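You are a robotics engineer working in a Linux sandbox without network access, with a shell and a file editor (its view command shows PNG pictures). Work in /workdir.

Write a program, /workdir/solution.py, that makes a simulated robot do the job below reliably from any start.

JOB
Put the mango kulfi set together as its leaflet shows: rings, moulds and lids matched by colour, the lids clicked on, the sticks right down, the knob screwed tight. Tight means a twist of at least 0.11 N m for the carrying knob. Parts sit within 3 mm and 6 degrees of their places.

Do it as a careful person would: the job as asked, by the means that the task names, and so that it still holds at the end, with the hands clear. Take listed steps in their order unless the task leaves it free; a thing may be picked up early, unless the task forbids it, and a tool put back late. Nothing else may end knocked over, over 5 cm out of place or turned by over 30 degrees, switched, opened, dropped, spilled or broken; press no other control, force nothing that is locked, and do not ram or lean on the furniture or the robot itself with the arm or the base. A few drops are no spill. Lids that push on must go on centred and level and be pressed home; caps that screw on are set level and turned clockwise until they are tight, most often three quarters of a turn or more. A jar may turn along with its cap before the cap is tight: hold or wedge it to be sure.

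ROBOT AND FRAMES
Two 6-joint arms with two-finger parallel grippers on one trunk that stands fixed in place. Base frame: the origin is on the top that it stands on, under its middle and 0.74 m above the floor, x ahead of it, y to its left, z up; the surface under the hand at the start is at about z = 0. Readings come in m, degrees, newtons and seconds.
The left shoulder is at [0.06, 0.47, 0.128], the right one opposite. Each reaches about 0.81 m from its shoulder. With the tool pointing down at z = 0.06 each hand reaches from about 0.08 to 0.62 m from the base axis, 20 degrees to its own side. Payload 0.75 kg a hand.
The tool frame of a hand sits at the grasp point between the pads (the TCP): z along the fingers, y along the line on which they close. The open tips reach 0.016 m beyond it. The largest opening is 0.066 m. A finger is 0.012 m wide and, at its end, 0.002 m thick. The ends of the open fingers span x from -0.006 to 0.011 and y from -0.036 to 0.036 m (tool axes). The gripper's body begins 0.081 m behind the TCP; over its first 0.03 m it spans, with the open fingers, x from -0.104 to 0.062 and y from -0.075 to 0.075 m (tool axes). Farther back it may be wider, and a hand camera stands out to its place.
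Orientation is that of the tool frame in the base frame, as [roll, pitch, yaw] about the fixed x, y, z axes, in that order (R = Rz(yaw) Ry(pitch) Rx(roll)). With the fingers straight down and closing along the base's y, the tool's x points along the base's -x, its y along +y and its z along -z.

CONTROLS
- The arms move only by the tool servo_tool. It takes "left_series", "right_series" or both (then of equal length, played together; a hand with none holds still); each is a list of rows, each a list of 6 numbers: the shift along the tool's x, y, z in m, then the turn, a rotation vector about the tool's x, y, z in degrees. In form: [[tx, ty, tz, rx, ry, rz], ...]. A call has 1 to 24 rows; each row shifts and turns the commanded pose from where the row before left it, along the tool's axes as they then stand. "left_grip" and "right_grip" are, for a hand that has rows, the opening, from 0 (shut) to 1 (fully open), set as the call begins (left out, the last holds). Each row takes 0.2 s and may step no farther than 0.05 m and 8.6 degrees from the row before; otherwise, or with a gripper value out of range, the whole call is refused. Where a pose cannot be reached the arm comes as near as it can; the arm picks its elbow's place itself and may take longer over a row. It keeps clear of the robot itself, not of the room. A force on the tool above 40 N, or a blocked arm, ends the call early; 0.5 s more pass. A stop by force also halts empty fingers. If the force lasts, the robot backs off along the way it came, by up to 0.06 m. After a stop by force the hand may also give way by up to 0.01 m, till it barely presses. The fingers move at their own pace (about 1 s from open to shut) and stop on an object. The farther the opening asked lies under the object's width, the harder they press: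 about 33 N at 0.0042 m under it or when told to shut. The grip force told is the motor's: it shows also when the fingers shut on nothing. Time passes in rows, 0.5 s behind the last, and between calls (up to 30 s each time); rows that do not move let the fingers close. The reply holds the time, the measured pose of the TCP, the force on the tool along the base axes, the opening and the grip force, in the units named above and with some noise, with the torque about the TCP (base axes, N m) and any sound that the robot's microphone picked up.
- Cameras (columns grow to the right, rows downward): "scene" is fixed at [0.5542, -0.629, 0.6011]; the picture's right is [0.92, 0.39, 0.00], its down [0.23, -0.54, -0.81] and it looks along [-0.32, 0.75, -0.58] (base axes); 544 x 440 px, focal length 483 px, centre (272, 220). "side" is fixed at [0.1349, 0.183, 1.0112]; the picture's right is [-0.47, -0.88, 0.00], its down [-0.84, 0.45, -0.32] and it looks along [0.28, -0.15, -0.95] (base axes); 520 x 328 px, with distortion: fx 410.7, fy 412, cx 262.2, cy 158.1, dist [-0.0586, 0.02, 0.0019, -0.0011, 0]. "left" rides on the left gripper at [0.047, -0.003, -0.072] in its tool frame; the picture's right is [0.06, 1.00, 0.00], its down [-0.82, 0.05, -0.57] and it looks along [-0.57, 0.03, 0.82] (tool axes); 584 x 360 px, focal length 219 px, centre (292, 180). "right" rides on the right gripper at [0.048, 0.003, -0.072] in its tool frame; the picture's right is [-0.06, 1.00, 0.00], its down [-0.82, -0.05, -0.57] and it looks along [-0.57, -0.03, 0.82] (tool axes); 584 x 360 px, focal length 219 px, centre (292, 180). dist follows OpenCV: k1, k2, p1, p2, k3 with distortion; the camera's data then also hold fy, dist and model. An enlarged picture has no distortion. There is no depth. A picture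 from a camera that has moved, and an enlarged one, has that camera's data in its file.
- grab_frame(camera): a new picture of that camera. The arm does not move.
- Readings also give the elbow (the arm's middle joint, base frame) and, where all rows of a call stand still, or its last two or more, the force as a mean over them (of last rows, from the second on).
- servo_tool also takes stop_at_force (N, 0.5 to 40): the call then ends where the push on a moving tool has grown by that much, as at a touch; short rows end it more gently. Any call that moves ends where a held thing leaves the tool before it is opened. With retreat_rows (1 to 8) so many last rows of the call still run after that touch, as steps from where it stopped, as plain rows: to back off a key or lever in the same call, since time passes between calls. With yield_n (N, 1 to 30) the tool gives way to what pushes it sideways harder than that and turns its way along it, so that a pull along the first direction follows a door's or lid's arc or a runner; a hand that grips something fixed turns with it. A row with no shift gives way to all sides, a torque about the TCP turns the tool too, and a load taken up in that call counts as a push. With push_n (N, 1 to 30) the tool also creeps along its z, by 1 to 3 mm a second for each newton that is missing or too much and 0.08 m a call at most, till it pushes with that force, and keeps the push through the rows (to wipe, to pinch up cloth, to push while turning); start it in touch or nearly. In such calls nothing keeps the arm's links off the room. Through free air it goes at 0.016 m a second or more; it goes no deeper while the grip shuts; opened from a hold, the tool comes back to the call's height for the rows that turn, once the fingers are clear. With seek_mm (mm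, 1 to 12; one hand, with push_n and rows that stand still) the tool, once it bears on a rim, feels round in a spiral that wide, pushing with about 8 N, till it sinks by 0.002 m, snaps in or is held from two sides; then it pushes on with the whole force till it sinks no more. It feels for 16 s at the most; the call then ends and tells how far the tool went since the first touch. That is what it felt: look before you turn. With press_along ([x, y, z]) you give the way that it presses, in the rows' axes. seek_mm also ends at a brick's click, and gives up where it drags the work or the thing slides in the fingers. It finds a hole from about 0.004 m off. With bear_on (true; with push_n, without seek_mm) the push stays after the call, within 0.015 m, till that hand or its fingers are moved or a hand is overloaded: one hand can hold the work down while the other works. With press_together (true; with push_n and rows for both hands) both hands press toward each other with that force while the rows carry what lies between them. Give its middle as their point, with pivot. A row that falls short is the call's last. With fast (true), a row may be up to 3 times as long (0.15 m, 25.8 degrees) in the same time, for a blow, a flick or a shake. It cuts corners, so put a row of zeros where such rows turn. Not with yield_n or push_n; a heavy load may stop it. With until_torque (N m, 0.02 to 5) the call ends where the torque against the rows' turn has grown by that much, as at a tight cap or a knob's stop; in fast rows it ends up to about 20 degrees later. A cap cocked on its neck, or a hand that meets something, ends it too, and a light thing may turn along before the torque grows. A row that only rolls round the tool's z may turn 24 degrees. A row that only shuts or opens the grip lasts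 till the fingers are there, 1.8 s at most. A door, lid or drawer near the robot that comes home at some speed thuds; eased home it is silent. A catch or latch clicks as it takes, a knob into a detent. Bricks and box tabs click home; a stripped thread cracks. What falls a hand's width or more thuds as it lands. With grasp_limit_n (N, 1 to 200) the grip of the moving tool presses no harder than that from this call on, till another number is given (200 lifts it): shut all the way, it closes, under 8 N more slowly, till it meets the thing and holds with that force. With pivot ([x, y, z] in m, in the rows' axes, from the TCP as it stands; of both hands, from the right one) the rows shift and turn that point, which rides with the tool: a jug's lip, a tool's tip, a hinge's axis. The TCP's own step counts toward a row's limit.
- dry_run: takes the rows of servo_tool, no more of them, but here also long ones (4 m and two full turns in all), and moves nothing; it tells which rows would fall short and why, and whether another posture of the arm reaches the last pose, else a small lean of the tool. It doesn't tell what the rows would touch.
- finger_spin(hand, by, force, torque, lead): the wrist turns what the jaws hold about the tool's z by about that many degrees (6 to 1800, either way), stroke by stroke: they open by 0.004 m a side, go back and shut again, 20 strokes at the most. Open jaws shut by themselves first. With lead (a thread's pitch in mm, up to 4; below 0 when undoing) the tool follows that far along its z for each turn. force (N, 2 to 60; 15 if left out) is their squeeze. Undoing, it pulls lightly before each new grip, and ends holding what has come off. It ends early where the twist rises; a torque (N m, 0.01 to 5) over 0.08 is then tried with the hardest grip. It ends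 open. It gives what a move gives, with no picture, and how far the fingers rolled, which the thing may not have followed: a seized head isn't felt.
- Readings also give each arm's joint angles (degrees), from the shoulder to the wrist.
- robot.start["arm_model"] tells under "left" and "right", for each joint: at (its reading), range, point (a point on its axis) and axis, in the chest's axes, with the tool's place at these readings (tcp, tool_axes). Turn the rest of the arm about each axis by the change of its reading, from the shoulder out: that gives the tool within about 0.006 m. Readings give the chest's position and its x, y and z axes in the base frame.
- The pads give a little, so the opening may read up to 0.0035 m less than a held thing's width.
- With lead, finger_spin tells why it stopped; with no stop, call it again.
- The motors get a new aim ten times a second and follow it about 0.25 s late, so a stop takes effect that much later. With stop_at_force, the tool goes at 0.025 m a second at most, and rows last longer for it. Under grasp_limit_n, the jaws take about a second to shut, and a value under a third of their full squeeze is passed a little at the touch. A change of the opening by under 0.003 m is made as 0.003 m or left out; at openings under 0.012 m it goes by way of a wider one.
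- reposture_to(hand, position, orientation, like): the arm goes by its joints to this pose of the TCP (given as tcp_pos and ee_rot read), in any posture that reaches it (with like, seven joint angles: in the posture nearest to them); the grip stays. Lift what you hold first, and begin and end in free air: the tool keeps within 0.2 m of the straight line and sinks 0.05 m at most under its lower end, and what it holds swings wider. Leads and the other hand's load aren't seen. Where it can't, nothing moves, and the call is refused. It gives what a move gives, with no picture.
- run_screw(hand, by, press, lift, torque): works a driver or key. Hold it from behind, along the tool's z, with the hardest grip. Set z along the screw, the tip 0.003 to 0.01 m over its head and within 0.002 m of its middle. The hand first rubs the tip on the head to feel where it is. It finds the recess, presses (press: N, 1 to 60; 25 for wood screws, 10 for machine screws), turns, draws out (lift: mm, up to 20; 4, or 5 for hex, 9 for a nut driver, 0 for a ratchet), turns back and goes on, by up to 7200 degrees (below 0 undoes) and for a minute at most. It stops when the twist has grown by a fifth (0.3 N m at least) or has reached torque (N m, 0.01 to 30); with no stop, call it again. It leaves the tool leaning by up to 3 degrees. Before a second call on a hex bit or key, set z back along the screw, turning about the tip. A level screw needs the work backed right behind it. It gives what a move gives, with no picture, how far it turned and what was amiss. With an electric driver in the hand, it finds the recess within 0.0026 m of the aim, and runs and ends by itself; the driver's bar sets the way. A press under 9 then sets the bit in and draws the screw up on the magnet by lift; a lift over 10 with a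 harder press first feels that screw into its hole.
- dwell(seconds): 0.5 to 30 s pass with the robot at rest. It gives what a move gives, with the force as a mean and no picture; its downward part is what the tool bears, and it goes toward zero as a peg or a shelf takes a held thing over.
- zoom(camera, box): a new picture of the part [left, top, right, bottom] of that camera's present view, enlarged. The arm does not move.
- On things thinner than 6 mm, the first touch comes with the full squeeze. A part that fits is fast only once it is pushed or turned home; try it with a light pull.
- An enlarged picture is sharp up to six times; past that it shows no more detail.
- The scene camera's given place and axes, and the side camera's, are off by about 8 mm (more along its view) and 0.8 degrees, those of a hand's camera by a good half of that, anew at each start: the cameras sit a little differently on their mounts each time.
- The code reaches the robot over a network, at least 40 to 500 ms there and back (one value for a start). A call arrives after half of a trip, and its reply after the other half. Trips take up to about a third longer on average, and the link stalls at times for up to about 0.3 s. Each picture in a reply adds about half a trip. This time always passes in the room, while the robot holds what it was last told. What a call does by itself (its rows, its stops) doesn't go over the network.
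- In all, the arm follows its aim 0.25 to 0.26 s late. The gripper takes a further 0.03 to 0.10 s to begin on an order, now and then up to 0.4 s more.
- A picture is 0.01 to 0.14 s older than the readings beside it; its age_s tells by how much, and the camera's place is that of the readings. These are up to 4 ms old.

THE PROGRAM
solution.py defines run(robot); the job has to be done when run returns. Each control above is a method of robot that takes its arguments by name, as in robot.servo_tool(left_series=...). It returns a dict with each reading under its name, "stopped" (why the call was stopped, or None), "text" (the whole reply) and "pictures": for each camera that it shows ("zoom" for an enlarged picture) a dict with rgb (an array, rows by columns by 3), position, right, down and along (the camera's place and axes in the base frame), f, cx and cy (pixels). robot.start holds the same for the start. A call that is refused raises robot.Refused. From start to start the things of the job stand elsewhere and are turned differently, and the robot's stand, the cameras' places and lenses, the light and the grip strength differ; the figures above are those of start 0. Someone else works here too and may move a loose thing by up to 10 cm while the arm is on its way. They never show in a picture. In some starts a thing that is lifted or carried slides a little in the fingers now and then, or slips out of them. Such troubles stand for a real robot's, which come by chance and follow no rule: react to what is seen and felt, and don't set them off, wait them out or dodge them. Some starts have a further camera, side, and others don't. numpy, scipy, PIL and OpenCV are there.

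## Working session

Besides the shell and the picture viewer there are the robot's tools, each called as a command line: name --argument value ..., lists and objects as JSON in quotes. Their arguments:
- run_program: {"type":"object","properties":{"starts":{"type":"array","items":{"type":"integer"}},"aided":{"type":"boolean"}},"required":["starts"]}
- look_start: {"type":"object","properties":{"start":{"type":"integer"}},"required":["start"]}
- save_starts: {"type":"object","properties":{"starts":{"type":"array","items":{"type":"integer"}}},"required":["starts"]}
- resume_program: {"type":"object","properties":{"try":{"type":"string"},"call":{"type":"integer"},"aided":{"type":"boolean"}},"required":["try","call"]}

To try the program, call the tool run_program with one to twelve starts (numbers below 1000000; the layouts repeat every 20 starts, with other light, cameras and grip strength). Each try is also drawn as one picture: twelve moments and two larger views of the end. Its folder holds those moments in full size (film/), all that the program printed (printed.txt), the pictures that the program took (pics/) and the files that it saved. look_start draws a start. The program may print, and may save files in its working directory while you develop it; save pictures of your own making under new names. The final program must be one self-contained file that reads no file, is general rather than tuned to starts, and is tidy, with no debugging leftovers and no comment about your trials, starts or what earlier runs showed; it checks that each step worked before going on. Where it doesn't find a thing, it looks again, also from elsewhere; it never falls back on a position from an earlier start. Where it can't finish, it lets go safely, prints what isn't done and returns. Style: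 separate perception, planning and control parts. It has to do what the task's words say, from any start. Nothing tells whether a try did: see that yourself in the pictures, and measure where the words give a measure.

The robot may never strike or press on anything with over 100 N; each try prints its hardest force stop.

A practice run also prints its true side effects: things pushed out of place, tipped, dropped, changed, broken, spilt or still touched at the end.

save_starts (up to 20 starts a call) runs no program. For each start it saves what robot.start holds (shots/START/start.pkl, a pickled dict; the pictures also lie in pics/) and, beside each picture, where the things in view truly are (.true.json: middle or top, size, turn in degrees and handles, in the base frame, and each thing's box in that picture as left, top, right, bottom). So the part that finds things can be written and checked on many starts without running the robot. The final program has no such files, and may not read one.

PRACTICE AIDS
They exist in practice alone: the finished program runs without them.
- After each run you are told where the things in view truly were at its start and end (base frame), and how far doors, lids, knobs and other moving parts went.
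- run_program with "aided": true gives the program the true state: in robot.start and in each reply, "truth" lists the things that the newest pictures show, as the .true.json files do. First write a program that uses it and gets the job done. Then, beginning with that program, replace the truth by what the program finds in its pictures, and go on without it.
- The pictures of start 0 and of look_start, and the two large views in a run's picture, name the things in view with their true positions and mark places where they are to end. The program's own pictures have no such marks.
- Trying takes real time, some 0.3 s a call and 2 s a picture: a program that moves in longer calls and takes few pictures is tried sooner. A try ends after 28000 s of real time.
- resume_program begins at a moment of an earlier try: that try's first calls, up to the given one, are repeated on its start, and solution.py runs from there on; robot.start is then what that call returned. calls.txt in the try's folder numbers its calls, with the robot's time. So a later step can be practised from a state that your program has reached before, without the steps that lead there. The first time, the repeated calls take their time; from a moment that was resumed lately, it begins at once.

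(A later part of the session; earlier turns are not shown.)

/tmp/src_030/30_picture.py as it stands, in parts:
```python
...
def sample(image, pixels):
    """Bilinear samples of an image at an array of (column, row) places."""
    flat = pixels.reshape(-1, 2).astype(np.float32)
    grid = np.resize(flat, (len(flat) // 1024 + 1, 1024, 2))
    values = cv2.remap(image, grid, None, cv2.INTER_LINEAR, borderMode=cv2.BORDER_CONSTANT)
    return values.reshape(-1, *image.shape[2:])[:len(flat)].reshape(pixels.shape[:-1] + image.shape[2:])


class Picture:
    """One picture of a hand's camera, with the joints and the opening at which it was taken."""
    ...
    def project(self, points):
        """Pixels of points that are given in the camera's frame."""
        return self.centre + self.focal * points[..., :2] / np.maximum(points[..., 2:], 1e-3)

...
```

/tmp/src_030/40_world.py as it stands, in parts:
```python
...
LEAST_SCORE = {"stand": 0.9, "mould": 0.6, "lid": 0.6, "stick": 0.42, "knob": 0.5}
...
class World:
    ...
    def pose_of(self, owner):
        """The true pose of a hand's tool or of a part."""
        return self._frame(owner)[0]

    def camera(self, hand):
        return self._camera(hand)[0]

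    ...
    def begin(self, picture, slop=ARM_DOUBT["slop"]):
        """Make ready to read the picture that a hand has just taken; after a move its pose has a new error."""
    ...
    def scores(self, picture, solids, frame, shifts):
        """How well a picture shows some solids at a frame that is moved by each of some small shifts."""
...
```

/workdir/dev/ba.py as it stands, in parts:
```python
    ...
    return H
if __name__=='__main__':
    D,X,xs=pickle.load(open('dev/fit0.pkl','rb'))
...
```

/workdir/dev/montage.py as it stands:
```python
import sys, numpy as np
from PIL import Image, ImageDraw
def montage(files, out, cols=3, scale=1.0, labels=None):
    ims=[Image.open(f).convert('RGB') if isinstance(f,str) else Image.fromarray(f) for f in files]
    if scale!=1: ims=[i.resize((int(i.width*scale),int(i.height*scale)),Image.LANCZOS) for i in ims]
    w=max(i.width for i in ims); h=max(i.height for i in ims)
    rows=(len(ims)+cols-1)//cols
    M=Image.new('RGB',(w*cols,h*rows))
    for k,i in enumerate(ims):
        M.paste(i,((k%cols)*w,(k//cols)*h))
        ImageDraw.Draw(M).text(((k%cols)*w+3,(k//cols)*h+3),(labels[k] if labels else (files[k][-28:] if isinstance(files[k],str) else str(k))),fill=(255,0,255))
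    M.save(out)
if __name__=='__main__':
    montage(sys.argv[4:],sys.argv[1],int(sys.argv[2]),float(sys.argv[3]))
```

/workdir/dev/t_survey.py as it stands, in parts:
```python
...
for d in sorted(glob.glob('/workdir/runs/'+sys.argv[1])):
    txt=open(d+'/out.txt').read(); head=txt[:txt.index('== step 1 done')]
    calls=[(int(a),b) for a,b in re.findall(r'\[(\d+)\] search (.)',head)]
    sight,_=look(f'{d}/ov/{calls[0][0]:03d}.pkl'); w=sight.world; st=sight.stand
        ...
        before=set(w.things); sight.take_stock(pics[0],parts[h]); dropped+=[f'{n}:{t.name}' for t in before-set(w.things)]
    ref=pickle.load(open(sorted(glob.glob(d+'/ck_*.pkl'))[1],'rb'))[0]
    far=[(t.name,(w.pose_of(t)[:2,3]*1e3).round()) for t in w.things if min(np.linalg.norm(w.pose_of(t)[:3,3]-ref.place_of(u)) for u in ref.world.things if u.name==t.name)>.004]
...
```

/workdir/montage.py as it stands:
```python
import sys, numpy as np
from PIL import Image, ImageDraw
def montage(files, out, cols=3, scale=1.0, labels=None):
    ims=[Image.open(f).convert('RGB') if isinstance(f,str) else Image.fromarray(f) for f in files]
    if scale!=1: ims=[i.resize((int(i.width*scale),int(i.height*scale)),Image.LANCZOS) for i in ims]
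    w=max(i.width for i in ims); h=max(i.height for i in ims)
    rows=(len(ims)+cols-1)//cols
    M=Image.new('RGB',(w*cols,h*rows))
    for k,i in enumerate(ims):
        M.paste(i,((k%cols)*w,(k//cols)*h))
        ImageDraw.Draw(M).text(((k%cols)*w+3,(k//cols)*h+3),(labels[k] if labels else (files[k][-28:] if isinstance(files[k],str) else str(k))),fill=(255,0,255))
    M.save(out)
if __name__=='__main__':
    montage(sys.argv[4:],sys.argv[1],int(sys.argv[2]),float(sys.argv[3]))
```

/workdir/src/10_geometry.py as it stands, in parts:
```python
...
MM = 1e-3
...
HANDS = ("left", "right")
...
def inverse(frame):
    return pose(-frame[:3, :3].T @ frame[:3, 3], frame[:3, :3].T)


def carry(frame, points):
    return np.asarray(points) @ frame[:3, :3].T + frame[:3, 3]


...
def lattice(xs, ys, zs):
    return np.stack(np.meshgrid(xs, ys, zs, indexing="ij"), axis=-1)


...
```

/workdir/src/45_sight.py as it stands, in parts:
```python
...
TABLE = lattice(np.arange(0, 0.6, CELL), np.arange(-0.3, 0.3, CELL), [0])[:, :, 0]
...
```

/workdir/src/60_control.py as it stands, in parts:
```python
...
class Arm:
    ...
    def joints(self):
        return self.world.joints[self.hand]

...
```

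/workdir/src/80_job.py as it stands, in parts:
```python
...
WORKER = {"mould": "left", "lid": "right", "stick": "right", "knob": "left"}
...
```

run_program --starts '[203,216,231,244,255,267,273,282,298,309,320,334]'

```text
start 203: the program ran to its end; ended at 1063 s after 630 calls; force stops 0; side effects: none; picture: runs/037_start203/film.png
truly, at the start (base frame, m): kulfi stand middle [0.389, 0.072, 0.047], turned 125.0 degrees; red kulfi mould middle [0.45, 0.33, 0.045], turned -90.0 degrees; yellow kulfi mould middle [0.36, 0.37, 0.045], turned -90.0 degrees; green kulfi mould middle [0.45, 0.41, 0.045], turned -90.0 degrees; blue kulfi mould middle [0.45, 0.25, 0.045], turned -90.0 degrees; white kulfi mould middle [0.36, 0.29, 0.045], turned -90.0 degrees; bamboo stick middle [0.457, -0.108, 0.069], turned -89.0 degrees; bamboo stick middle [0.457, -0.153, 0.069], turned -89.0 degrees; bamboo stick middle [0.458, -0.198, 0.069], turned -89.0 degrees; bamboo stick middle [0.459, -0.243, 0.069], turned -89.0 degrees; bamboo stick middle [0.459, -0.288, 0.069], turned -89.0 degrees; red mould lid middle [0.364, -0.28, 0.015], turned -89.0 degrees; yellow mould lid middle [0.362, -0.12, 0.015], turned -89.0 degrees; green mould lid middle [0.277, -0.161, 0.015], turned -89.0 degrees; blue mould lid middle [0.363, -0.2, 0.015], turned -89.0 degrees; white mould lid middle [0.279, -0.241, 0.015], turned -89.0 degrees
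truly, at the end (base frame, m): kulfi stand middle [0.193, 0.018, 0.047], turned 113.0 degrees; red kulfi mould middle [0.244, 0.04, 0.055], turned -142.0 degrees; yellow kulfi mould middle [0.188, 0.073, 0.055], turned -147.0 degrees; green kulfi mould middle [0.138, 0.029, 0.055], turned -166.0 degrees; blue kulfi mould middle [0.165, -0.029, 0.055], turned -141.0 degrees; white kulfi mould middle [0.231, -0.023, 0.055], turned -130.0 degrees; bamboo stick middle [0.188, 0.072, 0.083], turned -9.0 degrees; bamboo stick middle [0.244, 0.041, 0.083], turned -3.0 degrees; bamboo stick middle [0.138, 0.03, 0.083], turned 14.0 degrees; bamboo stick middle [0.231, -0.023, 0.083], turned -15.0 degrees; bamboo stick middle [0.166, -0.029, 0.083], turned -11.0 degrees; red mould lid middle [0.244, 0.04, 0.095], turned -11.0 degrees; yellow mould lid middle [0.188, 0.073, 0.095], turned -110.0 degrees; green mould lid middle [0.138, 0.029, 0.095], turned -68.0 degrees; blue mould lid middle [0.165, -0.029, 0.095], turned -28.0 degrees; white mould lid middle [0.231, -0.023, 0.095], turned -83.0 degrees
The set is put together.

start 216: the program ran to its end; ended at 1100 s after 636 calls; force stops 0; side effects: none; picture: runs/037_start216/film.png
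truly, at the start (base frame, m): kulfi stand middle [0.395, 0.001, 0.047], turned -75.0 degrees; red kulfi mould middle [0.426, 0.268, 0.045], turned -95.0 degrees; yellow kulfi mould middle [0.34, 0.316, 0.045], turned -95.0 degrees; green kulfi mould middle [0.433, 0.348, 0.045], turned -95.0 degrees; blue kulfi mould middle [0.419, 0.188, 0.045], turned -95.0 degrees; white kulfi mould middle [0.333, 0.237, 0.045], turned -95.0 degrees; bamboo stick middle [0.454, -0.163, 0.069], turned -89.0 degrees; bamboo stick middle [0.455, -0.208, 0.069], turned -89.0 degrees; bamboo stick middle [0.456, -0.253, 0.069], turned -89.0 degrees; bamboo stick middle [0.457, -0.298, 0.069], turned -89.0 degrees; bamboo stick middle [0.458, -0.343, 0.069], turned -89.0 degrees; red mould lid middle [0.363, -0.335, 0.015], turned -89.0 degrees; yellow mould lid middle [0.359, -0.175, 0.015], turned -89.0 degrees; green mould lid middle [0.275, -0.217, 0.015], turned -89.0 degrees; blue mould lid middle [0.361, -0.255, 0.015], turned -89.0 degrees; white mould lid middle [0.277, -0.297, 0.015], turned -89.0 degrees
truly, at the end (base frame, m): kulfi stand middle [0.184, 0.012, 0.047], turned -39.0 degrees; red kulfi mould middle [0.148, -0.03, 0.055], turned -146.0 degrees; yellow kulfi mould middle [0.213, -0.034, 0.055], turned -138.0 degrees; green kulfi mould middle [0.239, 0.026, 0.055], turned -149.0 degrees; blue kulfi mould middle [0.188, 0.069, 0.055], turned -130.0 degrees; white kulfi mould middle [0.133, 0.032, 0.055], turned -139.0 degrees; bamboo stick middle [0.188, 0.069, 0.083], turned -4.0 degrees; bamboo stick middle [0.239, 0.027, 0.083], turned 6.0 degrees; bamboo stick middle [0.133, 0.033, 0.083], turned -2.0 degrees; bamboo stick middle [0.213, -0.034, 0.083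], turned -12.0 degrees; bamboo stick middle [0.149, -0.03, 0.083], turned -3.0 degrees; red mould lid middle [0.148, -0.03, 0.095], turned -19.0 degrees; yellow mould lid middle [0.213, -0.034, 0.095], turned -27.0 degrees; green mould lid middle [0.239, 0.026, 0.095], turned -40.0 degrees; blue mould lid middle [0.188, 0.069, 0.095], turned -98.0 degrees; white mould lid middle [0.133, 0.032, 0.095], turned -43.0 degrees
The set is put together.

start 231: the program ran to its end; ended at 1129 s after 640 calls; force stops 0; side effects: none; picture: runs/037_start231/film.png
truly, at the start (base frame, m): kulfi stand middle [0.371, 0.065, 0.047], turned 25.0 degrees; red kulfi mould middle [0.45, 0.33, 0.045], turned -90.0 degrees; yellow kulfi mould middle [0.36, 0.37, 0.045], turned -90.0 degrees; green kulfi mould middle [0.45, 0.41, 0.045], turned -90.0 degrees; blue kulfi mould middle [0.45, 0.25, 0.045], turned -90.0 degrees; white kulfi mould middle [0.36, 0.29, 0.045], turned -90.0 degrees; bamboo stick middle [0.42, -0.111, 0.069], turned -89.0 degrees; bamboo stick middle [0.42, -0.156, 0.069], turned -89.0 degrees; bamboo stick middle [0.422, -0.201, 0.069], turned -89.0 degrees; bamboo stick middle [0.423, -0.246, 0.069], turned -89.0 degrees; bamboo stick middle [0.424, -0.291, 0.069], turned -89.0 degrees; red mould lid middle [0.329, -0.283, 0.015], turned -89.0 degrees; yellow mould lid middle [0.325, -0.123, 0.015], turned -89.0 degrees; green mould lid middle [0.241, -0.165, 0.015], turned -89.0 degrees; blue mould lid middle [0.327, -0.203, 0.015], turned -89.0 degrees; white mould lid middle [0.243, -0.245, 0.015], turned -89.0 degrees
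truly, at the end (base frame, m): kulfi stand middle [0.193, 0.015, 0.047], turned 25.0 degrees; red kulfi mould middle [0.217, -0.034, 0.055], turned -142.0 degrees; yellow kulfi mould middle [0.248, 0.022, 0.055], turned -139.0 degrees; green kulfi mould middle [0.203, 0.069, 0.055], turned -150.0 degrees; blue kulfi mould middle [0.145, 0.042, 0.055], turned -140.0 degrees; white kulfi mould middle [0.152, -0.022, 0.055], turned -140.0 degrees; bamboo stick middle [0.204, 0.07, 0.083], turned -11.0 degrees; bamboo stick middle [0.249, 0.022, 0.083], turned -17.0 degrees; bamboo stick middle [0.145, 0.042, 0.083], turned 10.0 degrees; bamboo stick middle [0.218, -0.035, 0.083], turned -15.0 degrees; bamboo stick middle [0.152, -0.022, 0.083], turned -7.0 degrees; red mould lid middle [0.217, -0.034, 0.095], turned -70.0 degrees; yellow mould lid middle [0.248, 0.022, 0.095], turned -90.0 degrees; green mould lid middle [0.203, 0.069, 0.095], turned -72.0 degrees; blue mould lid middle [0.145, 0.042, 0.095], turned -114.0 degrees; white mould lid middle [0.152, -0.022, 0.095], turned -64.0 degrees
The set is put together.

start 244: the program ran to its end; ended at 1326 s after 626 calls; force stops 0; side effects: none; picture: runs/037_start244/film.png
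truly, at the start (base frame, m): kulfi stand middle [0.381, 0.048, 0.047], turned -87.0 degrees; red kulfi mould middle [0.422, 0.347, 0.045], turned -78.0 degrees; yellow kulfi mould middle [0.326, 0.368, 0.045], turned -78.0 degrees; green kulfi mould middle [0.406, 0.425, 0.045], turned -78.0 degrees; blue kulfi mould middle [0.438, 0.268, 0.045], turned -78.0 degrees; white kulfi mould middle [0.342, 0.289, 0.045], turned -78.0 degrees; bamboo stick middle [0.424, -0.097, 0.069], turned -91.0 degrees; bamboo stick middle [0.423, -0.142, 0.069], turned -91.0 degrees; bamboo stick middle [0.423, -0.187, 0.069], turned -91.0 degrees; bamboo stick middle [0.422, -0.232, 0.069], turned -91.0 degrees; bamboo stick middle [0.421, -0.277, 0.069], turned -91.0 degrees; red mould lid middle [0.326, -0.265, 0.015], turned -91.0 degrees; yellow mould lid middle [0.329, -0.105, 0.015], turned -91.0 degrees; green mould lid middle [0.243, -0.144, 0.015], turned -91.0 degrees; blue mould lid middle [0.328, -0.185, 0.015], turned -91.0 degrees; white mould lid middle [0.242, -0.224, 0.015], turned -91.0 degrees
truly, at the end (base frame, m): kulfi stand middle [0.181, 0.033, 0.047], turned -87.0 degrees; red kulfi mould middle [0.126, 0.03, 0.055], turned -142.0 degrees; yellow kulfi mould middle [0.167, -0.02, 0.055], turned -143.0 degrees; green kulfi mould middle [0.229, 0.003, 0.055], turned -149.0 degrees; blue kulfi mould middle [0.225, 0.07, 0.055], turned -114.0 degrees; white kulfi mould middle [0.161, 0.086, 0.055], turned -119.0 degrees; bamboo stick middle [0.161, 0.087, 0.083], turned -4.0 degrees; bamboo stick middle [0.225, 0.07, 0.083], turned -12.0 degrees; bamboo stick middle [0.127, 0.031, 0.083], turned -1.0 degrees; bamboo stick middle [0.23, 0.003, 0.083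], turned -12.0 degrees; bamboo stick middle [0.168, -0.019, 0.083], turned -8.0 degrees; red mould lid middle [0.126, 0.03, 0.095], turned -2.0 degrees; yellow mould lid middle [0.167, -0.02, 0.095], turned -99.0 degrees; green mould lid middle [0.229, 0.003, 0.095], turned -81.0 degrees; blue mould lid middle [0.225, 0.07, 0.095], turned -70.0 degrees; white mould lid middle [0.161, 0.086, 0.095], turned -106.0 degrees
The set is put together.

start 255: the program ran to its end; ended at 1071 s after 641 calls; force stops 0; side effects: none; picture: runs/037_start255/film.png
truly, at the start (base frame, m): kulfi stand middle [0.373, 0.046, 0.047], turned -78.0 degrees; red kulfi mould middle [0.412, 0.309, 0.045], turned -94.0 degrees; yellow kulfi mould middle [0.325, 0.355, 0.045], turned -94.0 degrees; green kulfi mould middle [0.417, 0.389, 0.045], turned -94.0 degrees; blue kulfi mould middle [0.406, 0.229, 0.045], turned -94.0 degrees; white kulfi mould middle [0.319, 0.275, 0.045], turned -94.0 degrees; bamboo stick middle [0.439, -0.113, 0.069], turned -88.0 degrees; bamboo stick middle [0.44, -0.158, 0.069], turned -88.0 degrees; bamboo stick middle [0.442, -0.203, 0.069], turned -88.0 degrees; bamboo stick middle [0.443, -0.248, 0.069], turned -88.0 degrees; bamboo stick middle [0.444, -0.293, 0.069], turned -88.0 degrees; red mould lid middle [0.349, -0.286, 0.015], turned -88.0 degrees; yellow mould lid middle [0.345, -0.126, 0.015], turned -88.0 degrees; green mould lid middle [0.261, -0.168, 0.015], turned -88.0 degrees; blue mould lid middle [0.347, -0.206, 0.015], turned -88.0 degrees; white mould lid middle [0.263, -0.248, 0.015], turned -88.0 degrees
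truly, at the end (base frame, m): kulfi stand middle [0.174, 0.018, 0.047], turned -73.0 degrees; red kulfi mould middle [0.12, 0.003, 0.055], turned -172.0 degrees; yellow kulfi mould middle [0.173, -0.037, 0.055], turned -152.0 degrees; green kulfi mould middle [0.228, 0.0, 0.055], turned -154.0 degrees; blue kulfi mould middle [0.207, 0.061, 0.055], turned -137.0 degrees; white kulfi mould middle [0.142, 0.063, 0.055], turned -141.0 degrees; bamboo stick middle [0.207, 0.062, 0.083], turned -15.0 degrees; bamboo stick middle [0.142, 0.062, 0.083], turned -8.0 degrees; bamboo stick middle [0.228, -0.001, 0.083], turned -19.0 degrees; bamboo stick middle [0.12, 0.003, 0.083], turned -8.0 degrees; bamboo stick middle [0.173, -0.036, 0.083], turned -16.0 degrees; red mould lid middle [0.12, 0.003, 0.095], turned -6.0 degrees; yellow mould lid middle [0.173, -0.037, 0.095], turned -27.0 degrees; green mould lid middle [0.228, 0.0, 0.095], turned -80.0 degrees; blue mould lid middle [0.207, 0.061, 0.095], turned -124.0 degrees; white mould lid middle [0.142, 0.063, 0.095], turned -91.0 degrees
The set is put together.

start 267: the program ran to its end; ended at 1122 s after 626 calls; force stops 0; side effects: none; picture: runs/037_start267/film.png
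truly, at the start (base frame, m): kulfi stand middle [0.34, 0.058, 0.047], turned -102.0 degrees; red kulfi mould middle [0.439, 0.326, 0.045], turned -92.0 degrees; yellow kulfi mould middle [0.35, 0.369, 0.045], turned -92.0 degrees; green kulfi mould middle [0.441, 0.406, 0.045], turned -92.0 degrees; blue kulfi mould middle [0.437, 0.246, 0.045], turned -92.0 degrees; white kulfi mould middle [0.348, 0.289, 0.045], turned -92.0 degrees; bamboo stick middle [0.423, -0.102, 0.069], turned -89.0 degrees; bamboo stick middle [0.424, -0.147, 0.069], turned -89.0 degrees; bamboo stick middle [0.425, -0.192, 0.069], turned -89.0 degrees; bamboo stick middle [0.426, -0.237, 0.069], turned -89.0 degrees; bamboo stick middle [0.427, -0.282, 0.069], turned -89.0 degrees; red mould lid middle [0.332, -0.274, 0.015], turned -89.0 degrees; yellow mould lid middle [0.328, -0.114, 0.015], turned -89.0 degrees; green mould lid middle [0.244, -0.156, 0.015], turned -89.0 degrees; blue mould lid middle [0.33, -0.194, 0.015], turned -89.0 degrees; white mould lid middle [0.246, -0.236, 0.015], turned -89.0 degrees
truly, at the end (base frame, m): kulfi stand middle [0.183, 0.019, 0.047], turned -104.0 degrees; red kulfi mould middle [0.129, 0.032, 0.055], turned -153.0 degrees; yellow kulfi mould middle [0.154, -0.027, 0.055], turned -155.0 degrees; green kulfi mould middle [0.218, -0.023, 0.055], turned -156.0 degrees; blue kulfi mould middle [0.234, 0.041, 0.055], turned -132.0 degrees; white kulfi mould middle [0.18, 0.075, 0.055], turned -131.0 degrees; bamboo stick middle [0.18, 0.075, 0.083], turned -7.0 degrees; bamboo stick middle [0.235, 0.041, 0.083], turned -10.0 degrees; bamboo stick middle [0.13, 0.033, 0.083], turned -2.0 degrees; bamboo stick middle [0.219, -0.023, 0.083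], turned 5.0 degrees; bamboo stick middle [0.154, -0.027, 0.083], turned -8.0 degrees; red mould lid middle [0.129, 0.032, 0.095], turned -15.0 degrees; yellow mould lid middle [0.154, -0.027, 0.095], turned -96.0 degrees; green mould lid middle [0.218, -0.023, 0.095], turned -95.0 degrees; blue mould lid middle [0.234, 0.041, 0.095], turned -82.0 degrees; white mould lid middle [0.18, 0.075, 0.095], turned -48.0 degrees
The set is put together.

start 273: the program ran to its end; ended at 1295 s after 626 calls; force stops 0; side effects: none; picture: runs/037_start273/film.png
truly, at the start (base frame, m): kulfi stand middle [0.375, 0.006, 0.047], turned -91.0 degrees; red kulfi mould middle [0.448, 0.276, 0.045], turned -92.0 degrees; yellow kulfi mould middle [0.359, 0.319, 0.045], turned -92.0 degrees; green kulfi mould middle [0.45, 0.356, 0.045], turned -92.0 degrees; blue kulfi mould middle [0.446, 0.196, 0.045], turned -92.0 degrees; white kulfi mould middle [0.357, 0.239, 0.045], turned -92.0 degrees; bamboo stick middle [0.433, -0.156, 0.069], turned -84.0 degrees; bamboo stick middle [0.438, -0.201, 0.069], turned -83.0 degrees; bamboo stick middle [0.443, -0.246, 0.069], turned -84.0 degrees; bamboo stick middle [0.448, -0.29, 0.069], turned -83.0 degrees; bamboo stick middle [0.453, -0.335, 0.069], turned -84.0 degrees; red mould lid middle [0.358, -0.336, 0.015], turned -84.0 degrees; yellow mould lid middle [0.34, -0.177, 0.015], turned -84.0 degrees; green mould lid middle [0.26, -0.226, 0.015], turned -84.0 degrees; blue mould lid middle [0.349, -0.256, 0.015], turned -84.0 degrees; white mould lid middle [0.269, -0.306, 0.015], turned -84.0 degrees
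truly, at the end (base frame, m): kulfi stand middle [0.18, 0.014, 0.047], turned -77.0 degrees; red kulfi mould middle [0.125, 0.002, 0.055], turned -151.0 degrees; yellow kulfi mould middle [0.175, -0.042, 0.055], turned -140.0 degrees; green kulfi mould middle [0.232, -0.008, 0.055], turned -145.0 degrees; blue kulfi mould middle [0.217, 0.055, 0.055], turned -122.0 degrees; white kulfi mould middle [0.151, 0.063, 0.055], turned -132.0 degrees; bamboo stick middle [0.217, 0.056, 0.083], turned 5.0 degrees; bamboo stick middle [0.151, 0.063, 0.083], turned -5.0 degrees; bamboo stick middle [0.232, -0.007, 0.083], turned -15.0 degrees; bamboo stick middle [0.125, 0.002, 0.083], turned 12.0 degrees; bamboo stick middle [0.176, -0.043, 0.083], turned -9.0 degrees; red mould lid middle [0.125, 0.002, 0.095], turned 0.0 degrees; yellow mould lid middle [0.175, -0.042, 0.095], turned -9.0 degrees; green mould lid middle [0.232, -0.008, 0.095], turned -64.0 degrees; blue mould lid middle [0.217, 0.055, 0.095], turned -108.0 degrees; white mould lid middle [0.151, 0.063, 0.095], turned -70.0 degrees
The set is put together.

start 282: the program ran to its end; ended at 1123 s after 629 calls; force stops 0; side effects: none; picture: runs/037_start282/film.png
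truly, at the start (base frame, m): kulfi stand middle [0.398, 0.06, 0.047], turned 72.0 degrees; red kulfi mould middle [0.426, 0.311, 0.045], turned -92.0 degrees; yellow kulfi mould middle [0.337, 0.354, 0.045], turned -92.0 degrees; green kulfi mould middle [0.429, 0.391, 0.045], turned -92.0 degrees; blue kulfi mould middle [0.423, 0.231, 0.045], turned -92.0 degrees; white kulfi mould middle [0.335, 0.274, 0.045], turned -92.0 degrees; bamboo stick middle [0.444, -0.101, 0.069], turned -89.0 degrees; bamboo stick middle [0.445, -0.146, 0.069], turned -89.0 degrees; bamboo stick middle [0.446, -0.191, 0.069], turned -89.0 degrees; bamboo stick middle [0.447, -0.236, 0.069], turned -89.0 degrees; bamboo stick middle [0.448, -0.281, 0.069], turned -89.0 degrees; red mould lid middle [0.353, -0.273, 0.015], turned -89.0 degrees; yellow mould lid middle [0.349, -0.113, 0.015], turned -89.0 degrees; green mould lid middle [0.265, -0.155, 0.015], turned -89.0 degrees; blue mould lid middle [0.351, -0.193, 0.015], turned -89.0 degrees; white mould lid middle [0.267, -0.235, 0.015], turned -89.0 degrees
truly, at the end (base frame, m): kulfi stand middle [0.155, 0.013, 0.047], turned 83.0 degrees; red kulfi mould middle [0.21, 0.007, 0.055], turned -143.0 degrees; yellow kulfi mould middle [0.18, 0.064, 0.055], turned -146.0 degrees; green kulfi mould middle [0.114, 0.052, 0.055], turned -166.0 degrees; blue kulfi mould middle [0.105, -0.014, 0.055], turned -149.0 degrees; white kulfi mould middle [0.166, -0.041, 0.055], turned -137.0 degrees; bamboo stick middle [0.18, 0.063, 0.083], turned -10.0 degrees; bamboo stick middle [0.21, 0.008, 0.083], turned 2.0 degrees; bamboo stick middle [0.106, -0.014, 0.083], turned -4.0 degrees; bamboo stick middle [0.166, -0.042, 0.083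], turned -13.0 degrees; red mould lid middle [0.21, 0.007, 0.095], turned -40.0 degrees; yellow mould lid middle [0.18, 0.064, 0.095], turned -98.0 degrees; green mould lid middle [0.114, 0.052, 0.095], turned -81.0 degrees; blue mould lid middle [0.105, -0.014, 0.095], turned 19.0 degrees; white mould lid middle [0.166, -0.041, 0.095], turned -64.0 degrees; carrying knob middle [0.155, 0.013, 0.126], turned -165.0 degrees
The set is put together.

start 298: the program ran to its end; ended at 1071 s after 622 calls; force stops 0; side effects: none; picture: runs/037_start298/film.png
truly, at the start (base frame, m): kulfi stand middle [0.305, 0.06, 0.047], turned 31.0 degrees; red kulfi mould middle [0.44, 0.331, 0.045], turned -89.0 degrees; yellow kulfi mould middle [0.349, 0.37, 0.045], turned -89.0 degrees; green kulfi mould middle [0.438, 0.411, 0.045], turned -89.0 degrees; blue kulfi mould middle [0.441, 0.251, 0.045], turned -89.0 degrees; white kulfi mould middle [0.35, 0.29, 0.045], turned -89.0 degrees; bamboo stick middle [0.455, -0.11, 0.069], turned -90.0 degrees; bamboo stick middle [0.455, -0.155, 0.069], turned -90.0 degrees; bamboo stick middle [0.455, -0.2, 0.069], turned -90.0 degrees; bamboo stick middle [0.455, -0.245, 0.069], turned -90.0 degrees; bamboo stick middle [0.455, -0.29, 0.069], turned -90.0 degrees; red mould lid middle [0.36, -0.28, 0.015], turned -90.0 degrees; yellow mould lid middle [0.36, -0.12, 0.015], turned -90.0 degrees; green mould lid middle [0.275, -0.16, 0.015], turned -90.0 degrees; blue mould lid middle [0.36, -0.2, 0.015], turned -90.0 degrees; white mould lid middle [0.275, -0.24, 0.015], turned -90.0 degrees
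truly, at the end (base frame, m): kulfi stand middle [0.185, 0.014, 0.047], turned 38.0 degrees; red kulfi mould middle [0.22, -0.029, 0.055], turned -149.0 degrees; yellow kulfi mould middle [0.237, 0.034, 0.055], turned -139.0 degrees; green kulfi mould middle [0.183, 0.069, 0.055], turned -151.0 degrees; blue kulfi mould middle [0.131, 0.03, 0.055], turned -144.0 degrees; white kulfi mould middle [0.153, -0.032, 0.055], turned -145.0 degrees; bamboo stick middle [0.184, 0.069, 0.083], turned -5.0 degrees; bamboo stick middle [0.237, 0.034, 0.083], turned -15.0 degrees; bamboo stick middle [0.132, 0.03, 0.083], turned 1.0 degrees; bamboo stick middle [0.22, -0.029, 0.083], turned -14.0 degrees; bamboo stick middle [0.154, -0.032, 0.083], turned -7.0 degrees; red mould lid middle [0.22, -0.029, 0.095], turned -38.0 degrees; yellow mould lid middle [0.237, 0.034, 0.095], turned -71.0 degrees; green mould lid middle [0.183, 0.069, 0.095], turned -54.0 degrees; blue mould lid middle [0.131, 0.03, 0.095], turned -97.0 degrees; white mould lid middle [0.153, -0.032, 0.095], turned -61.0 degrees
The set is put together.

start 309: the program ran to its end; ended at 1096 s after 643 calls; force stops 0; side effects: none; picture: runs/037_start309/film.png
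truly, at the start (base frame, m): kulfi stand middle [0.33, 0.055, 0.047], turned -5.0 degrees; red kulfi mould middle [0.43, 0.322, 0.045], turned -82.0 degrees; yellow kulfi mould middle [0.335, 0.349, 0.045], turned -82.0 degrees; green kulfi mould middle [0.419, 0.401, 0.045], turned -82.0 degrees; blue kulfi mould middle [0.441, 0.242, 0.045], turned -82.0 degrees; white kulfi mould middle [0.346, 0.27, 0.045], turned -82.0 degrees; bamboo stick middle [0.413, -0.098, 0.069], turned -86.0 degrees; bamboo stick middle [0.416, -0.143, 0.069], turned -86.0 degrees; bamboo stick middle [0.419, -0.188, 0.069], turned -86.0 degrees; bamboo stick middle [0.422, -0.233, 0.069], turned -86.0 degrees; bamboo stick middle [0.425, -0.278, 0.069], turned -86.0 degrees; red mould lid middle [0.329, -0.274, 0.015], turned -86.0 degrees; yellow mould lid middle [0.319, -0.114, 0.015], turned -86.0 degrees; green mould lid middle [0.237, -0.16, 0.015], turned -86.0 degrees; blue mould lid middle [0.324, -0.194, 0.015], turned -86.0 degrees; white mould lid middle [0.242, -0.24, 0.015], turned -86.0 degrees
truly, at the end (base frame, m): kulfi stand middle [0.206, 0.021, 0.047], turned -13.0 degrees; red kulfi mould middle [0.194, -0.033, 0.055], turned -141.0 degrees; yellow kulfi mould middle [0.255, -0.007, 0.055], turned -129.0 degrees; green kulfi mould middle [0.249, 0.058, 0.055], turned -138.0 degrees; blue kulfi mould middle [0.184, 0.072, 0.055], turned -129.0 degrees; white kulfi mould middle [0.151, 0.017, 0.055], turned -127.0 degrees; bamboo stick middle [0.249, 0.059, 0.083], turned -12.0 degrees; bamboo stick middle [0.185, 0.072, 0.083], turned -2.0 degrees; bamboo stick middle [0.256, -0.006, 0.083], turned -1.0 degrees; bamboo stick middle [0.151, 0.017, 0.083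], turned -5.0 degrees; bamboo stick middle [0.195, -0.032, 0.083], turned -12.0 degrees; red mould lid middle [0.194, -0.033, 0.095], turned -24.0 degrees; yellow mould lid middle [0.255, -0.007, 0.095], turned -105.0 degrees; green mould lid middle [0.249, 0.058, 0.095], turned -79.0 degrees; blue mould lid middle [0.184, 0.072, 0.095], turned -147.0 degrees; white mould lid middle [0.151, 0.017, 0.095], turned -59.0 degrees
The set is put together.

start 320: the program ran to its end; ended at 1364 s after 733 calls; force stops 0; side effects: none; picture: runs/037_start320/film.png
truly, at the start (base frame, m): kulfi stand middle [0.371, 0.075, 0.047], turned 80.0 degrees; red kulfi mould middle [0.449, 0.324, 0.045], turned -89.0 degrees; yellow kulfi mould middle [0.359, 0.363, 0.045], turned -89.0 degrees; green kulfi mould middle [0.448, 0.404, 0.045], turned -89.0 degrees; blue kulfi mould middle [0.45, 0.244, 0.045], turned -89.0 degrees; white kulfi mould middle [0.36, 0.283, 0.045], turned -89.0 degrees; bamboo stick middle [0.433, -0.113, 0.069], turned -97.0 degrees; bamboo stick middle [0.428, -0.157, 0.069], turned -97.0 degrees; bamboo stick middle [0.422, -0.202, 0.069], turned -97.0 degrees; bamboo stick middle [0.416, -0.247, 0.069], turned -97.0 degrees; bamboo stick middle [0.411, -0.291, 0.069], turned -97.0 degrees; red mould lid middle [0.318, -0.269, 0.015], turned -97.0 degrees; yellow mould lid middle [0.338, -0.111, 0.015], turned -97.0 degrees; green mould lid middle [0.249, -0.14, 0.015], turned -97.0 degrees; blue mould lid middle [0.328, -0.19, 0.015], turned -97.0 degrees; white mould lid middle [0.239, -0.219, 0.015], turned -97.0 degrees
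truly, at the end (base frame, m): kulfi stand middle [0.191, 0.036, 0.047], turned 83.0 degrees; red kulfi mould middle [0.247, 0.03, 0.055], turned -143.0 degrees; yellow kulfi mould middle [0.215, 0.086, 0.055], turned -142.0 degrees; green kulfi mould middle [0.15, 0.074, 0.055], turned -158.0 degrees; blue kulfi mould middle [0.141, 0.01, 0.055], turned -142.0 degrees; white kulfi mould middle [0.201, -0.018, 0.055], turned -135.0 degrees; bamboo stick middle [0.215, 0.085, 0.083], turned -14.0 degrees; bamboo stick middle [0.15, 0.074, 0.083], turned -5.0 degrees; bamboo stick middle [0.248, 0.03, 0.083], turned -18.0 degrees; bamboo stick middle [0.141, 0.009, 0.083], turned -4.0 degrees; bamboo stick middle [0.202, -0.018, 0.083], turned -15.0 degrees; red mould lid middle [0.247, 0.03, 0.095], turned -100.0 degrees; yellow mould lid middle [0.215, 0.086, 0.095], turned -62.0 degrees; green mould lid middle [0.15, 0.074, 0.095], turned -94.0 degrees; blue mould lid middle [0.141, 0.01, 0.095], turned -51.0 degrees; white mould lid middle [0.201, -0.018, 0.095], turned -52.0 degrees
Trouble: not found: yellow lid.
Trouble: not found: yellow lid.
Trouble: not found: yellow lid.
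Trouble: the yellow lid does not sit right.
The set is put together.

start 334: the program ran to its end; ended at 1207 s after 628 calls; force stops 0; side effects: none; picture: runs/037_start334/film.png
truly, at the start (base frame, m): kulfi stand middle [0.314, 0.075, 0.047], turned 157.0 degrees; red kulfi mould middle [0.45, 0.33, 0.045], turned -90.0 degrees; yellow kulfi mould middle [0.36, 0.37, 0.045], turned -90.0 degrees; green kulfi mould middle [0.45, 0.41, 0.045], turned -90.0 degrees; blue kulfi mould middle [0.45, 0.25, 0.045], turned -90.0 degrees; white kulfi mould middle [0.36, 0.29, 0.045], turned -90.0 degrees; bamboo stick middle [0.437, -0.099, 0.069], turned -85.0 degrees; bamboo stick middle [0.44, -0.144, 0.069], turned -85.0 degrees; bamboo stick middle [0.444, -0.189, 0.069], turned -85.0 degrees; bamboo stick middle [0.448, -0.234, 0.069], turned -85.0 degrees; bamboo stick middle [0.451, -0.279, 0.069], turned -85.0 degrees; red mould lid middle [0.356, -0.276, 0.015], turned -85.0 degrees; yellow mould lid middle [0.343, -0.117, 0.015], turned -85.0 degrees; green mould lid middle [0.261, -0.164, 0.015], turned -85.0 degrees; blue mould lid middle [0.349, -0.197, 0.015], turned -85.0 degrees; white mould lid middle [0.268, -0.243, 0.015], turned -85.0 degrees
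truly, at the end (base frame, m): kulfi stand middle [0.18, 0.017, 0.047], turned 154.0 degrees; red kulfi mould middle [0.205, 0.066, 0.055], turned -143.0 degrees; yellow kulfi mould middle [0.14, 0.055, 0.055], turned -143.0 degrees; green kulfi mould middle [0.13, -0.008, 0.055], turned -163.0 degrees; blue kulfi mould middle [0.189, -0.037, 0.055], turned -138.0 degrees; white kulfi mould middle [0.236, 0.01, 0.055], turned -125.0 degrees; bamboo stick middle [0.205, 0.067, 0.083], turned -12.0 degrees; bamboo stick middle [0.141, 0.054, 0.083], turned 10.0 degrees; bamboo stick middle [0.237, 0.009, 0.083], turned -15.0 degrees; bamboo stick middle [0.129, -0.008, 0.083], turned -4.0 degrees; bamboo stick middle [0.19, -0.037, 0.083], turned -10.0 degrees; red mould lid middle [0.205, 0.066, 0.095], turned -30.0 degrees; yellow mould lid middle [0.14, 0.055, 0.095], turned -124.0 degrees; green mould lid middle [0.13, -0.008, 0.095], turned -109.0 degrees; blue mould lid middle [0.189, -0.037, 0.095], turned -13.0 degrees; white mould lid middle [0.236, 0.01, 0.095], turned -64.0 degrees
The set is put together.
```

```bash
cd /workdir
ls runs/037_start320/pics/*_right.png | head -12 | tr '\n' ' '; python3 montage.py view/a.png 3 0.8 $(ls runs/037_start320/pics/*_right.png | sed -n 2,7p)
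```

```text
runs/037_start320/pics/000_right.png runs/037_start320/pics/022_right.png runs/037_start320/pics/025_right.png runs/037_start320/pics/028_right.png runs/037_start320/pics/031_right.png runs/037_start320/pics/034_right.png runs/037_start320/pics/036_right.png runs/037_start320/pics/041_right.png runs/037_start320/pics/044_right.png runs/037_start320/pics/047_right.png runs/037_start320/pics/050_right.png runs/037_start320/pics/057_right.png 
```

View /workdir/view/a.png

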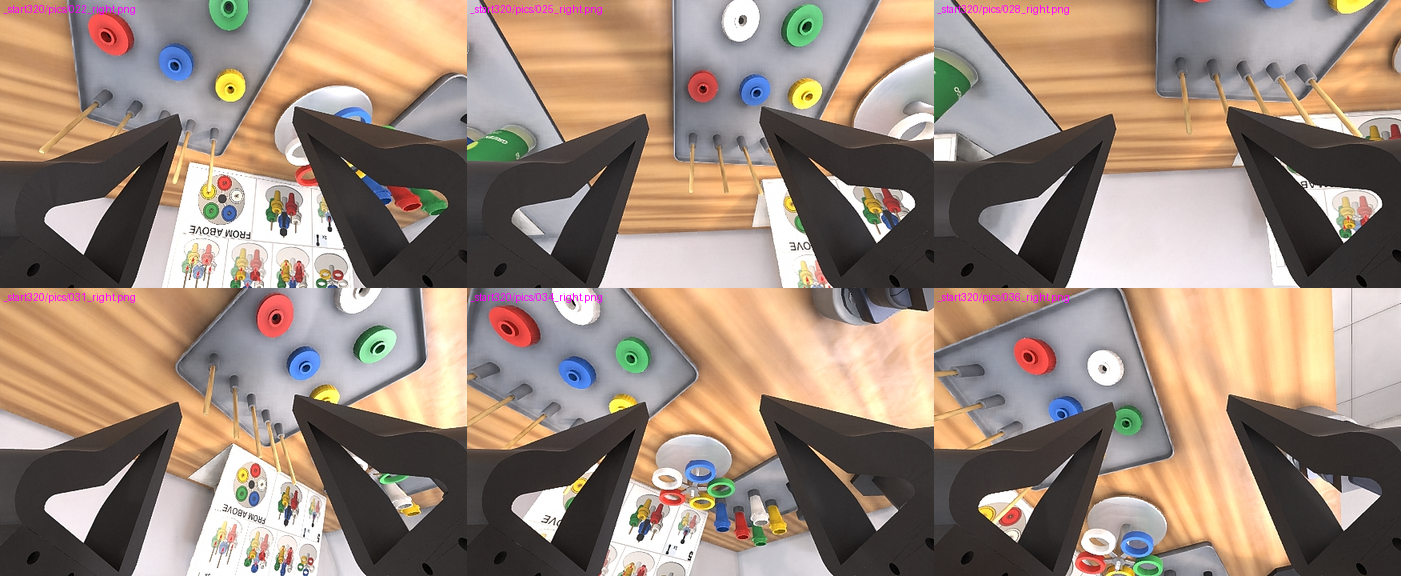

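```bash
cd /workdir/dev && cat > t_hue.py <<'EOF'
"hue etc. of each lid/mould as seen in the first survey pictures of built and harness runs"
from lib import *
from PIL import Image
def hsv(rgb):
    im=cv2.GaussianBlur(rgb.astype(np.float32),(0,0),.7); top,bottom=im.max(2),im.min(2)
    neutral=(bottom>.72*top)&(top>65)&(top<235); cast=np.median(im[neutral],0)
    h,c,v=cv2.split(cv2.cvtColor((im*(cast.mean()/cast)**.7/255).astype(np.float32),cv2.COLOR_RGB2HSV))
    return h,c,v*255/np.percentile(top[:len(top)//2],50),top
rows=[]
for d in sorted(glob.glob('/workdir/runs/02[4-9]_*')+glob.glob('/workdir/runs/03[01247]_*')):
    fs=sorted(glob.glob(d+'/pics/*_right.png'))[1:3]
    if len(fs)<2 or int(fs[0].split('/')[-1][:3])>45: continue
    rgb=np.array(Image.open(fs[1]).convert('RGB')); h,c,v,top=hsv(rgb); out={}
    for name,(lo,hi) in dict(yellow=(42,75),green=(90,175),blue=(190,250),red=(-20,12)).items():
        hh=(h+20)%360-20; m=((hh>lo)&(hh<hi)&(c>.3)&(v>.3)); m[175:]=0; m[:,:150]=0
        n,lab,st,_=cv2.connectedComponentsWithStats(m.astype(np.uint8))
        if n<2: out[name]=(np.nan,)*3; continue
        k=lab==1+st[1:,4].argmax(); out[name]=(np.median(hh[k]),np.median(c[k]),np.median(top[k]))
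    rows.append((d[-12:],out,np.median(top[:180])))
for name in ('yellow','green','blue','red'):
    a=np.array([r[1][name] for r in rows]); print(name,len(a),'hue',np.nanpercentile(a[:,0],[0,5,50,95,100]).round(),'chroma',np.nanpercentile(a[:,1],[0,5,50,100]).round(2))
for r in sorted(rows,key=lambda r:-r[1]['yellow'][0])[:7]: print(r[0],np.round(r[1]['yellow'],2),r[2].round())
print('median brightness',np.percentile([r[2] for r in rows],[0,5,50,95,100]).round())
EOF
python3 t_hue.py
```

```text
yellow 66 hue [44. 45. 46. 49. 60.] chroma [0.56 0.72 0.78 0.84]
green 66 hue [131. 131. 133. 136. 138.] chroma [0.47 0.49 0.53 0.57]
blue 66 hue [215. 217. 220. 221. 221.] chroma [0.57 0.6  0.64 0.69]
red 66 hue [1. 1. 2. 5. 5.] chroma [0.61 0.63 0.67 0.77]
037_start320 [ 60.13   0.61 253.62] 193.0
031_start104 [ 55.45   0.56 249.65] 162.0
/030_start50 [ 49.55   0.75 239.17] 165.0
/026_start41 [ 49.18   0.72 250.41] 165.0
/028_start50 [ 49.08   0.76 238.94] 165.0
/029_start50 [ 48.9    0.76 239.1 ] 165.0
037_start231 [ 47.21   0.78 175.04] 129.0
median brightness [110. 112. 133. 165. 193.]
```

```bash
cd /workdir/dev && cat > t_light.py <<'EOF'
"detection margins under changed light: second-best score over the survey pictures, worst over starts"
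from lib import *
import re,collections
def relit(shot,level,tint):
    rgb=shot['rgb'].astype(np.float32); return dict(shot,rgb=np.clip(rgb*level*np.array(tint),0,255).astype(np.uint8))
CASES=[('as is',None,(1,1,1)),('dark85',85,(1,1,1)),('195',195,(1,1,1)),('215',215,(1,1,1)),('235',235,(1,1,1)),('warm',None,(1.08,1,.88)),('cold',None,(.9,1,1.1)),('195warm',195,(1.06,1,.92)),('195cold',195,(.93,1,1.07))]
def load(d):
    txt=open(d+'/out.txt').read(); head=txt[:txt.index('== step 1 done')]
    return [(pickle.load(open(f'{d}/ov/{int(a):03d}.pkl','rb'))) for a,b in re.findall(r'\[(\d+)\] search (.)',head)]
if __name__=='__main__':
  res=collections.defaultdict(lambda: collections.defaultdict(list))
  for d in sorted(glob.glob('/workdir/runs/'+sys.argv[1])):
    if '116' in d: continue
    job=pickle.load(open(sorted(glob.glob(d+'/ck_*.pkl'))[1],'rb'))[0]; w=job.world; looks=load(d)
    base={h:np.median([np.median(l[1][0][0]['rgb'].max(2)[:180]) for l in looks if l[1][0][1]==h]) for h in HANDS}
    for name,level,tint in CASES:
        best=collections.defaultdict(list); bare=np.zeros(TABLE.shape[:2],bool)
        for s2,((shot,hand,opening),) in looks:
            w.joints.update(s2.world.joints); pic=Picture(relit(shot,level/base[hand] if level else 1,tint),hand,w.joints[hand],opening); w.begin(pic)
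            sh=lattice(*[np.arange(-2,2.1,1)*MM]*2,[0])[:,:,0]
            for t in job.parts:
                if WORKER[t.kind]==hand: best[t].append(w.scores(pic,t.solids,w.pose_of(t),sh).max()/LEAST_SCORE[t.kind])
            if hand=='left': best['stand'].append(sum(w.scores(pic,[s],w.pose_of(job.stand),sh).max() for s in job.stand.body[1:])/LEAST_SCORE['stand'])
            px=pic.project(carry(inverse(w.camera(hand)),TABLE)); bare|=sample(pic.colours['wood']*pic.clear,px)>.4
        for t,v in best.items(): res[name][t if t=='stand' else t.colour[:2]+t.kind[:2]].append(max(v))
        near=np.linalg.norm(TABLE-[.19,.02,0],axis=-1)<.075; res[name]['bare'].append(bare[near].mean())
  for name in res: print(f'{name:8}',' '.join(f'{k} {min(v):.2f}' for k,v in res[name].items()))
EOF
time python3 t_light.py '034_*'
```

```text
as is    blmo 1.28 grmo 1.32 yemo 1.39 remo 1.32 whmo 1.40 blkn 1.29 stand 3.71 blli 1.34 grli 1.39 yeli 1.37 reli 1.41 whli 1.41 bast 1.16 bare 0.86
dark85   blmo 1.27 grmo 1.31 yemo 1.39 remo 1.31 whmo 1.39 blkn 1.27 stand 3.68 blli 1.32 grli 1.37 yeli 1.36 reli 1.40 whli 1.40 bast 1.10 bare 0.86
195      blmo 1.28 grmo 1.32 yemo 1.28 remo 1.33 whmo 1.34 blkn 1.31 stand 3.68 blli 1.35 grli 1.40 yeli 1.13 reli 1.42 whli 1.28 bast 0.97 bare 0.55
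215      blmo 1.28 grmo 1.33 yemo 1.11 remo 1.32 whmo 1.19 blkn 1.31 stand 3.58 blli 1.35 grli 1.40 yeli 1.05 reli 1.42 whli 1.13 bast 0.83 bare 0.25
235      blmo 1.28 grmo 1.33 yemo 0.89 remo 1.31 whmo 1.04 blkn 1.30 stand 2.94 blli 1.34 grli 1.41 yeli 1.00 reli 1.42 whli 0.99 bast 0.77 bare 0.12
warm     blmo 1.27 grmo 1.29 yemo 1.34 remo 1.31 whmo 1.42 blkn 1.31 stand 3.72 blli 1.34 grli 1.39 yeli 1.37 reli 1.41 whli 1.40 bast 1.27 bare 0.87
cold     blmo 1.27 grmo 1.30 yemo 1.40 remo 1.31 whmo 1.39 blkn 1.21 stand 3.70 blli 1.10 grli 1.07 yeli 0.65 reli 1.37 whli 0.77 bast 0.51 bare 0.34
195warm  blmo 1.27 grmo 1.31 yemo 1.18 remo 1.32 whmo 1.32 blkn 1.31 stand 3.68 blli 1.35 grli 1.40 yeli 1.04 reli 1.42 whli 1.26 bast 0.86 bare 0.42
195cold  blmo 1.29 grmo 1.35 yemo 1.40 remo 1.33 whmo 1.34 blkn 1.29 stand 3.70 blli 1.32 grli 1.40 yeli 1.34 reli 1.41 whli 1.34 bast 0.94 bare 0.69
real	1m17.115s
user	1m15.671s
sys	0m1.273s
```

```bash
cd /workdir/dev && cat > t_cast.py <<'EOF'
from lib import *
from PIL import Image
rows=[]
for d in sorted(glob.glob('/workdir/runs/02[4-9]_*')+glob.glob('/workdir/runs/03[01247]_*')):
  for hand in HANDS:
    fs=sorted(glob.glob(d+f'/pics/*_{hand}.png'))[1:7]
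    if len(fs)<6 or int(fs[0].split('/')[-1][:3])>45: continue
    out=[]
    for f in fs:
        im=np.array(Image.open(f).convert('RGB')).astype(np.float32); top,bottom=im.max(2),im.min(2)
        neutral=(bottom>.72*top)&(top>65)&(top<235); c=np.median(im[neutral],0)
        dark=im[180:][(top[180:]<np.percentile(top[180:],45))].mean(0)
        out.append([c[2]/c[0],c[1]/np.sqrt(c[0]*c[2]),dark[2]/dark[0],dark.mean(),np.median(top[:180]),(top[:180]>250).mean()])
    out=np.array(out); rows.append([*np.median(out,0),np.ptp(out[:,0]),np.ptp(out[:,2])])
rows=np.array(rows); print(len(rows))
for k,n in enumerate(['B/R','G','finger B/R','finger level','level','clipped','ptp B/R','ptp finger']): print(n,np.percentile(rows[:,k],[0,2,10,50,90,98,100]).round(2))
print(np.corrcoef(rows[:,0],rows[:,2])[0,1], np.percentile(rows[:,0]/rows[:,2],[0,10,50,90,100]))
EOF
python3 t_cast.py
```

```text
132
B/R [0.92 0.94 0.97 1.04 1.14 1.17 1.22]
G [0.97 0.97 0.98 1.   1.02 1.02 1.03]
finger B/R [0.78 0.82 0.87 0.96 1.08 1.13 1.22]
finger level [22.33 23.76 25.52 30.58 37.56 40.2  45.34]
level [102.   104.12 110.5  128.25 150.5  161.95 198.  ]
clipped [0.   0.   0.   0.   0.01 0.03 0.16]
ptp B/R [0.02 0.03 0.04 0.09 0.12 0.18 0.23]
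ptp finger [0.01 0.01 0.02 0.04 0.07 0.1  0.11]
0.8382684338952259 [0.929 1.011 1.085 1.146 1.232]
```

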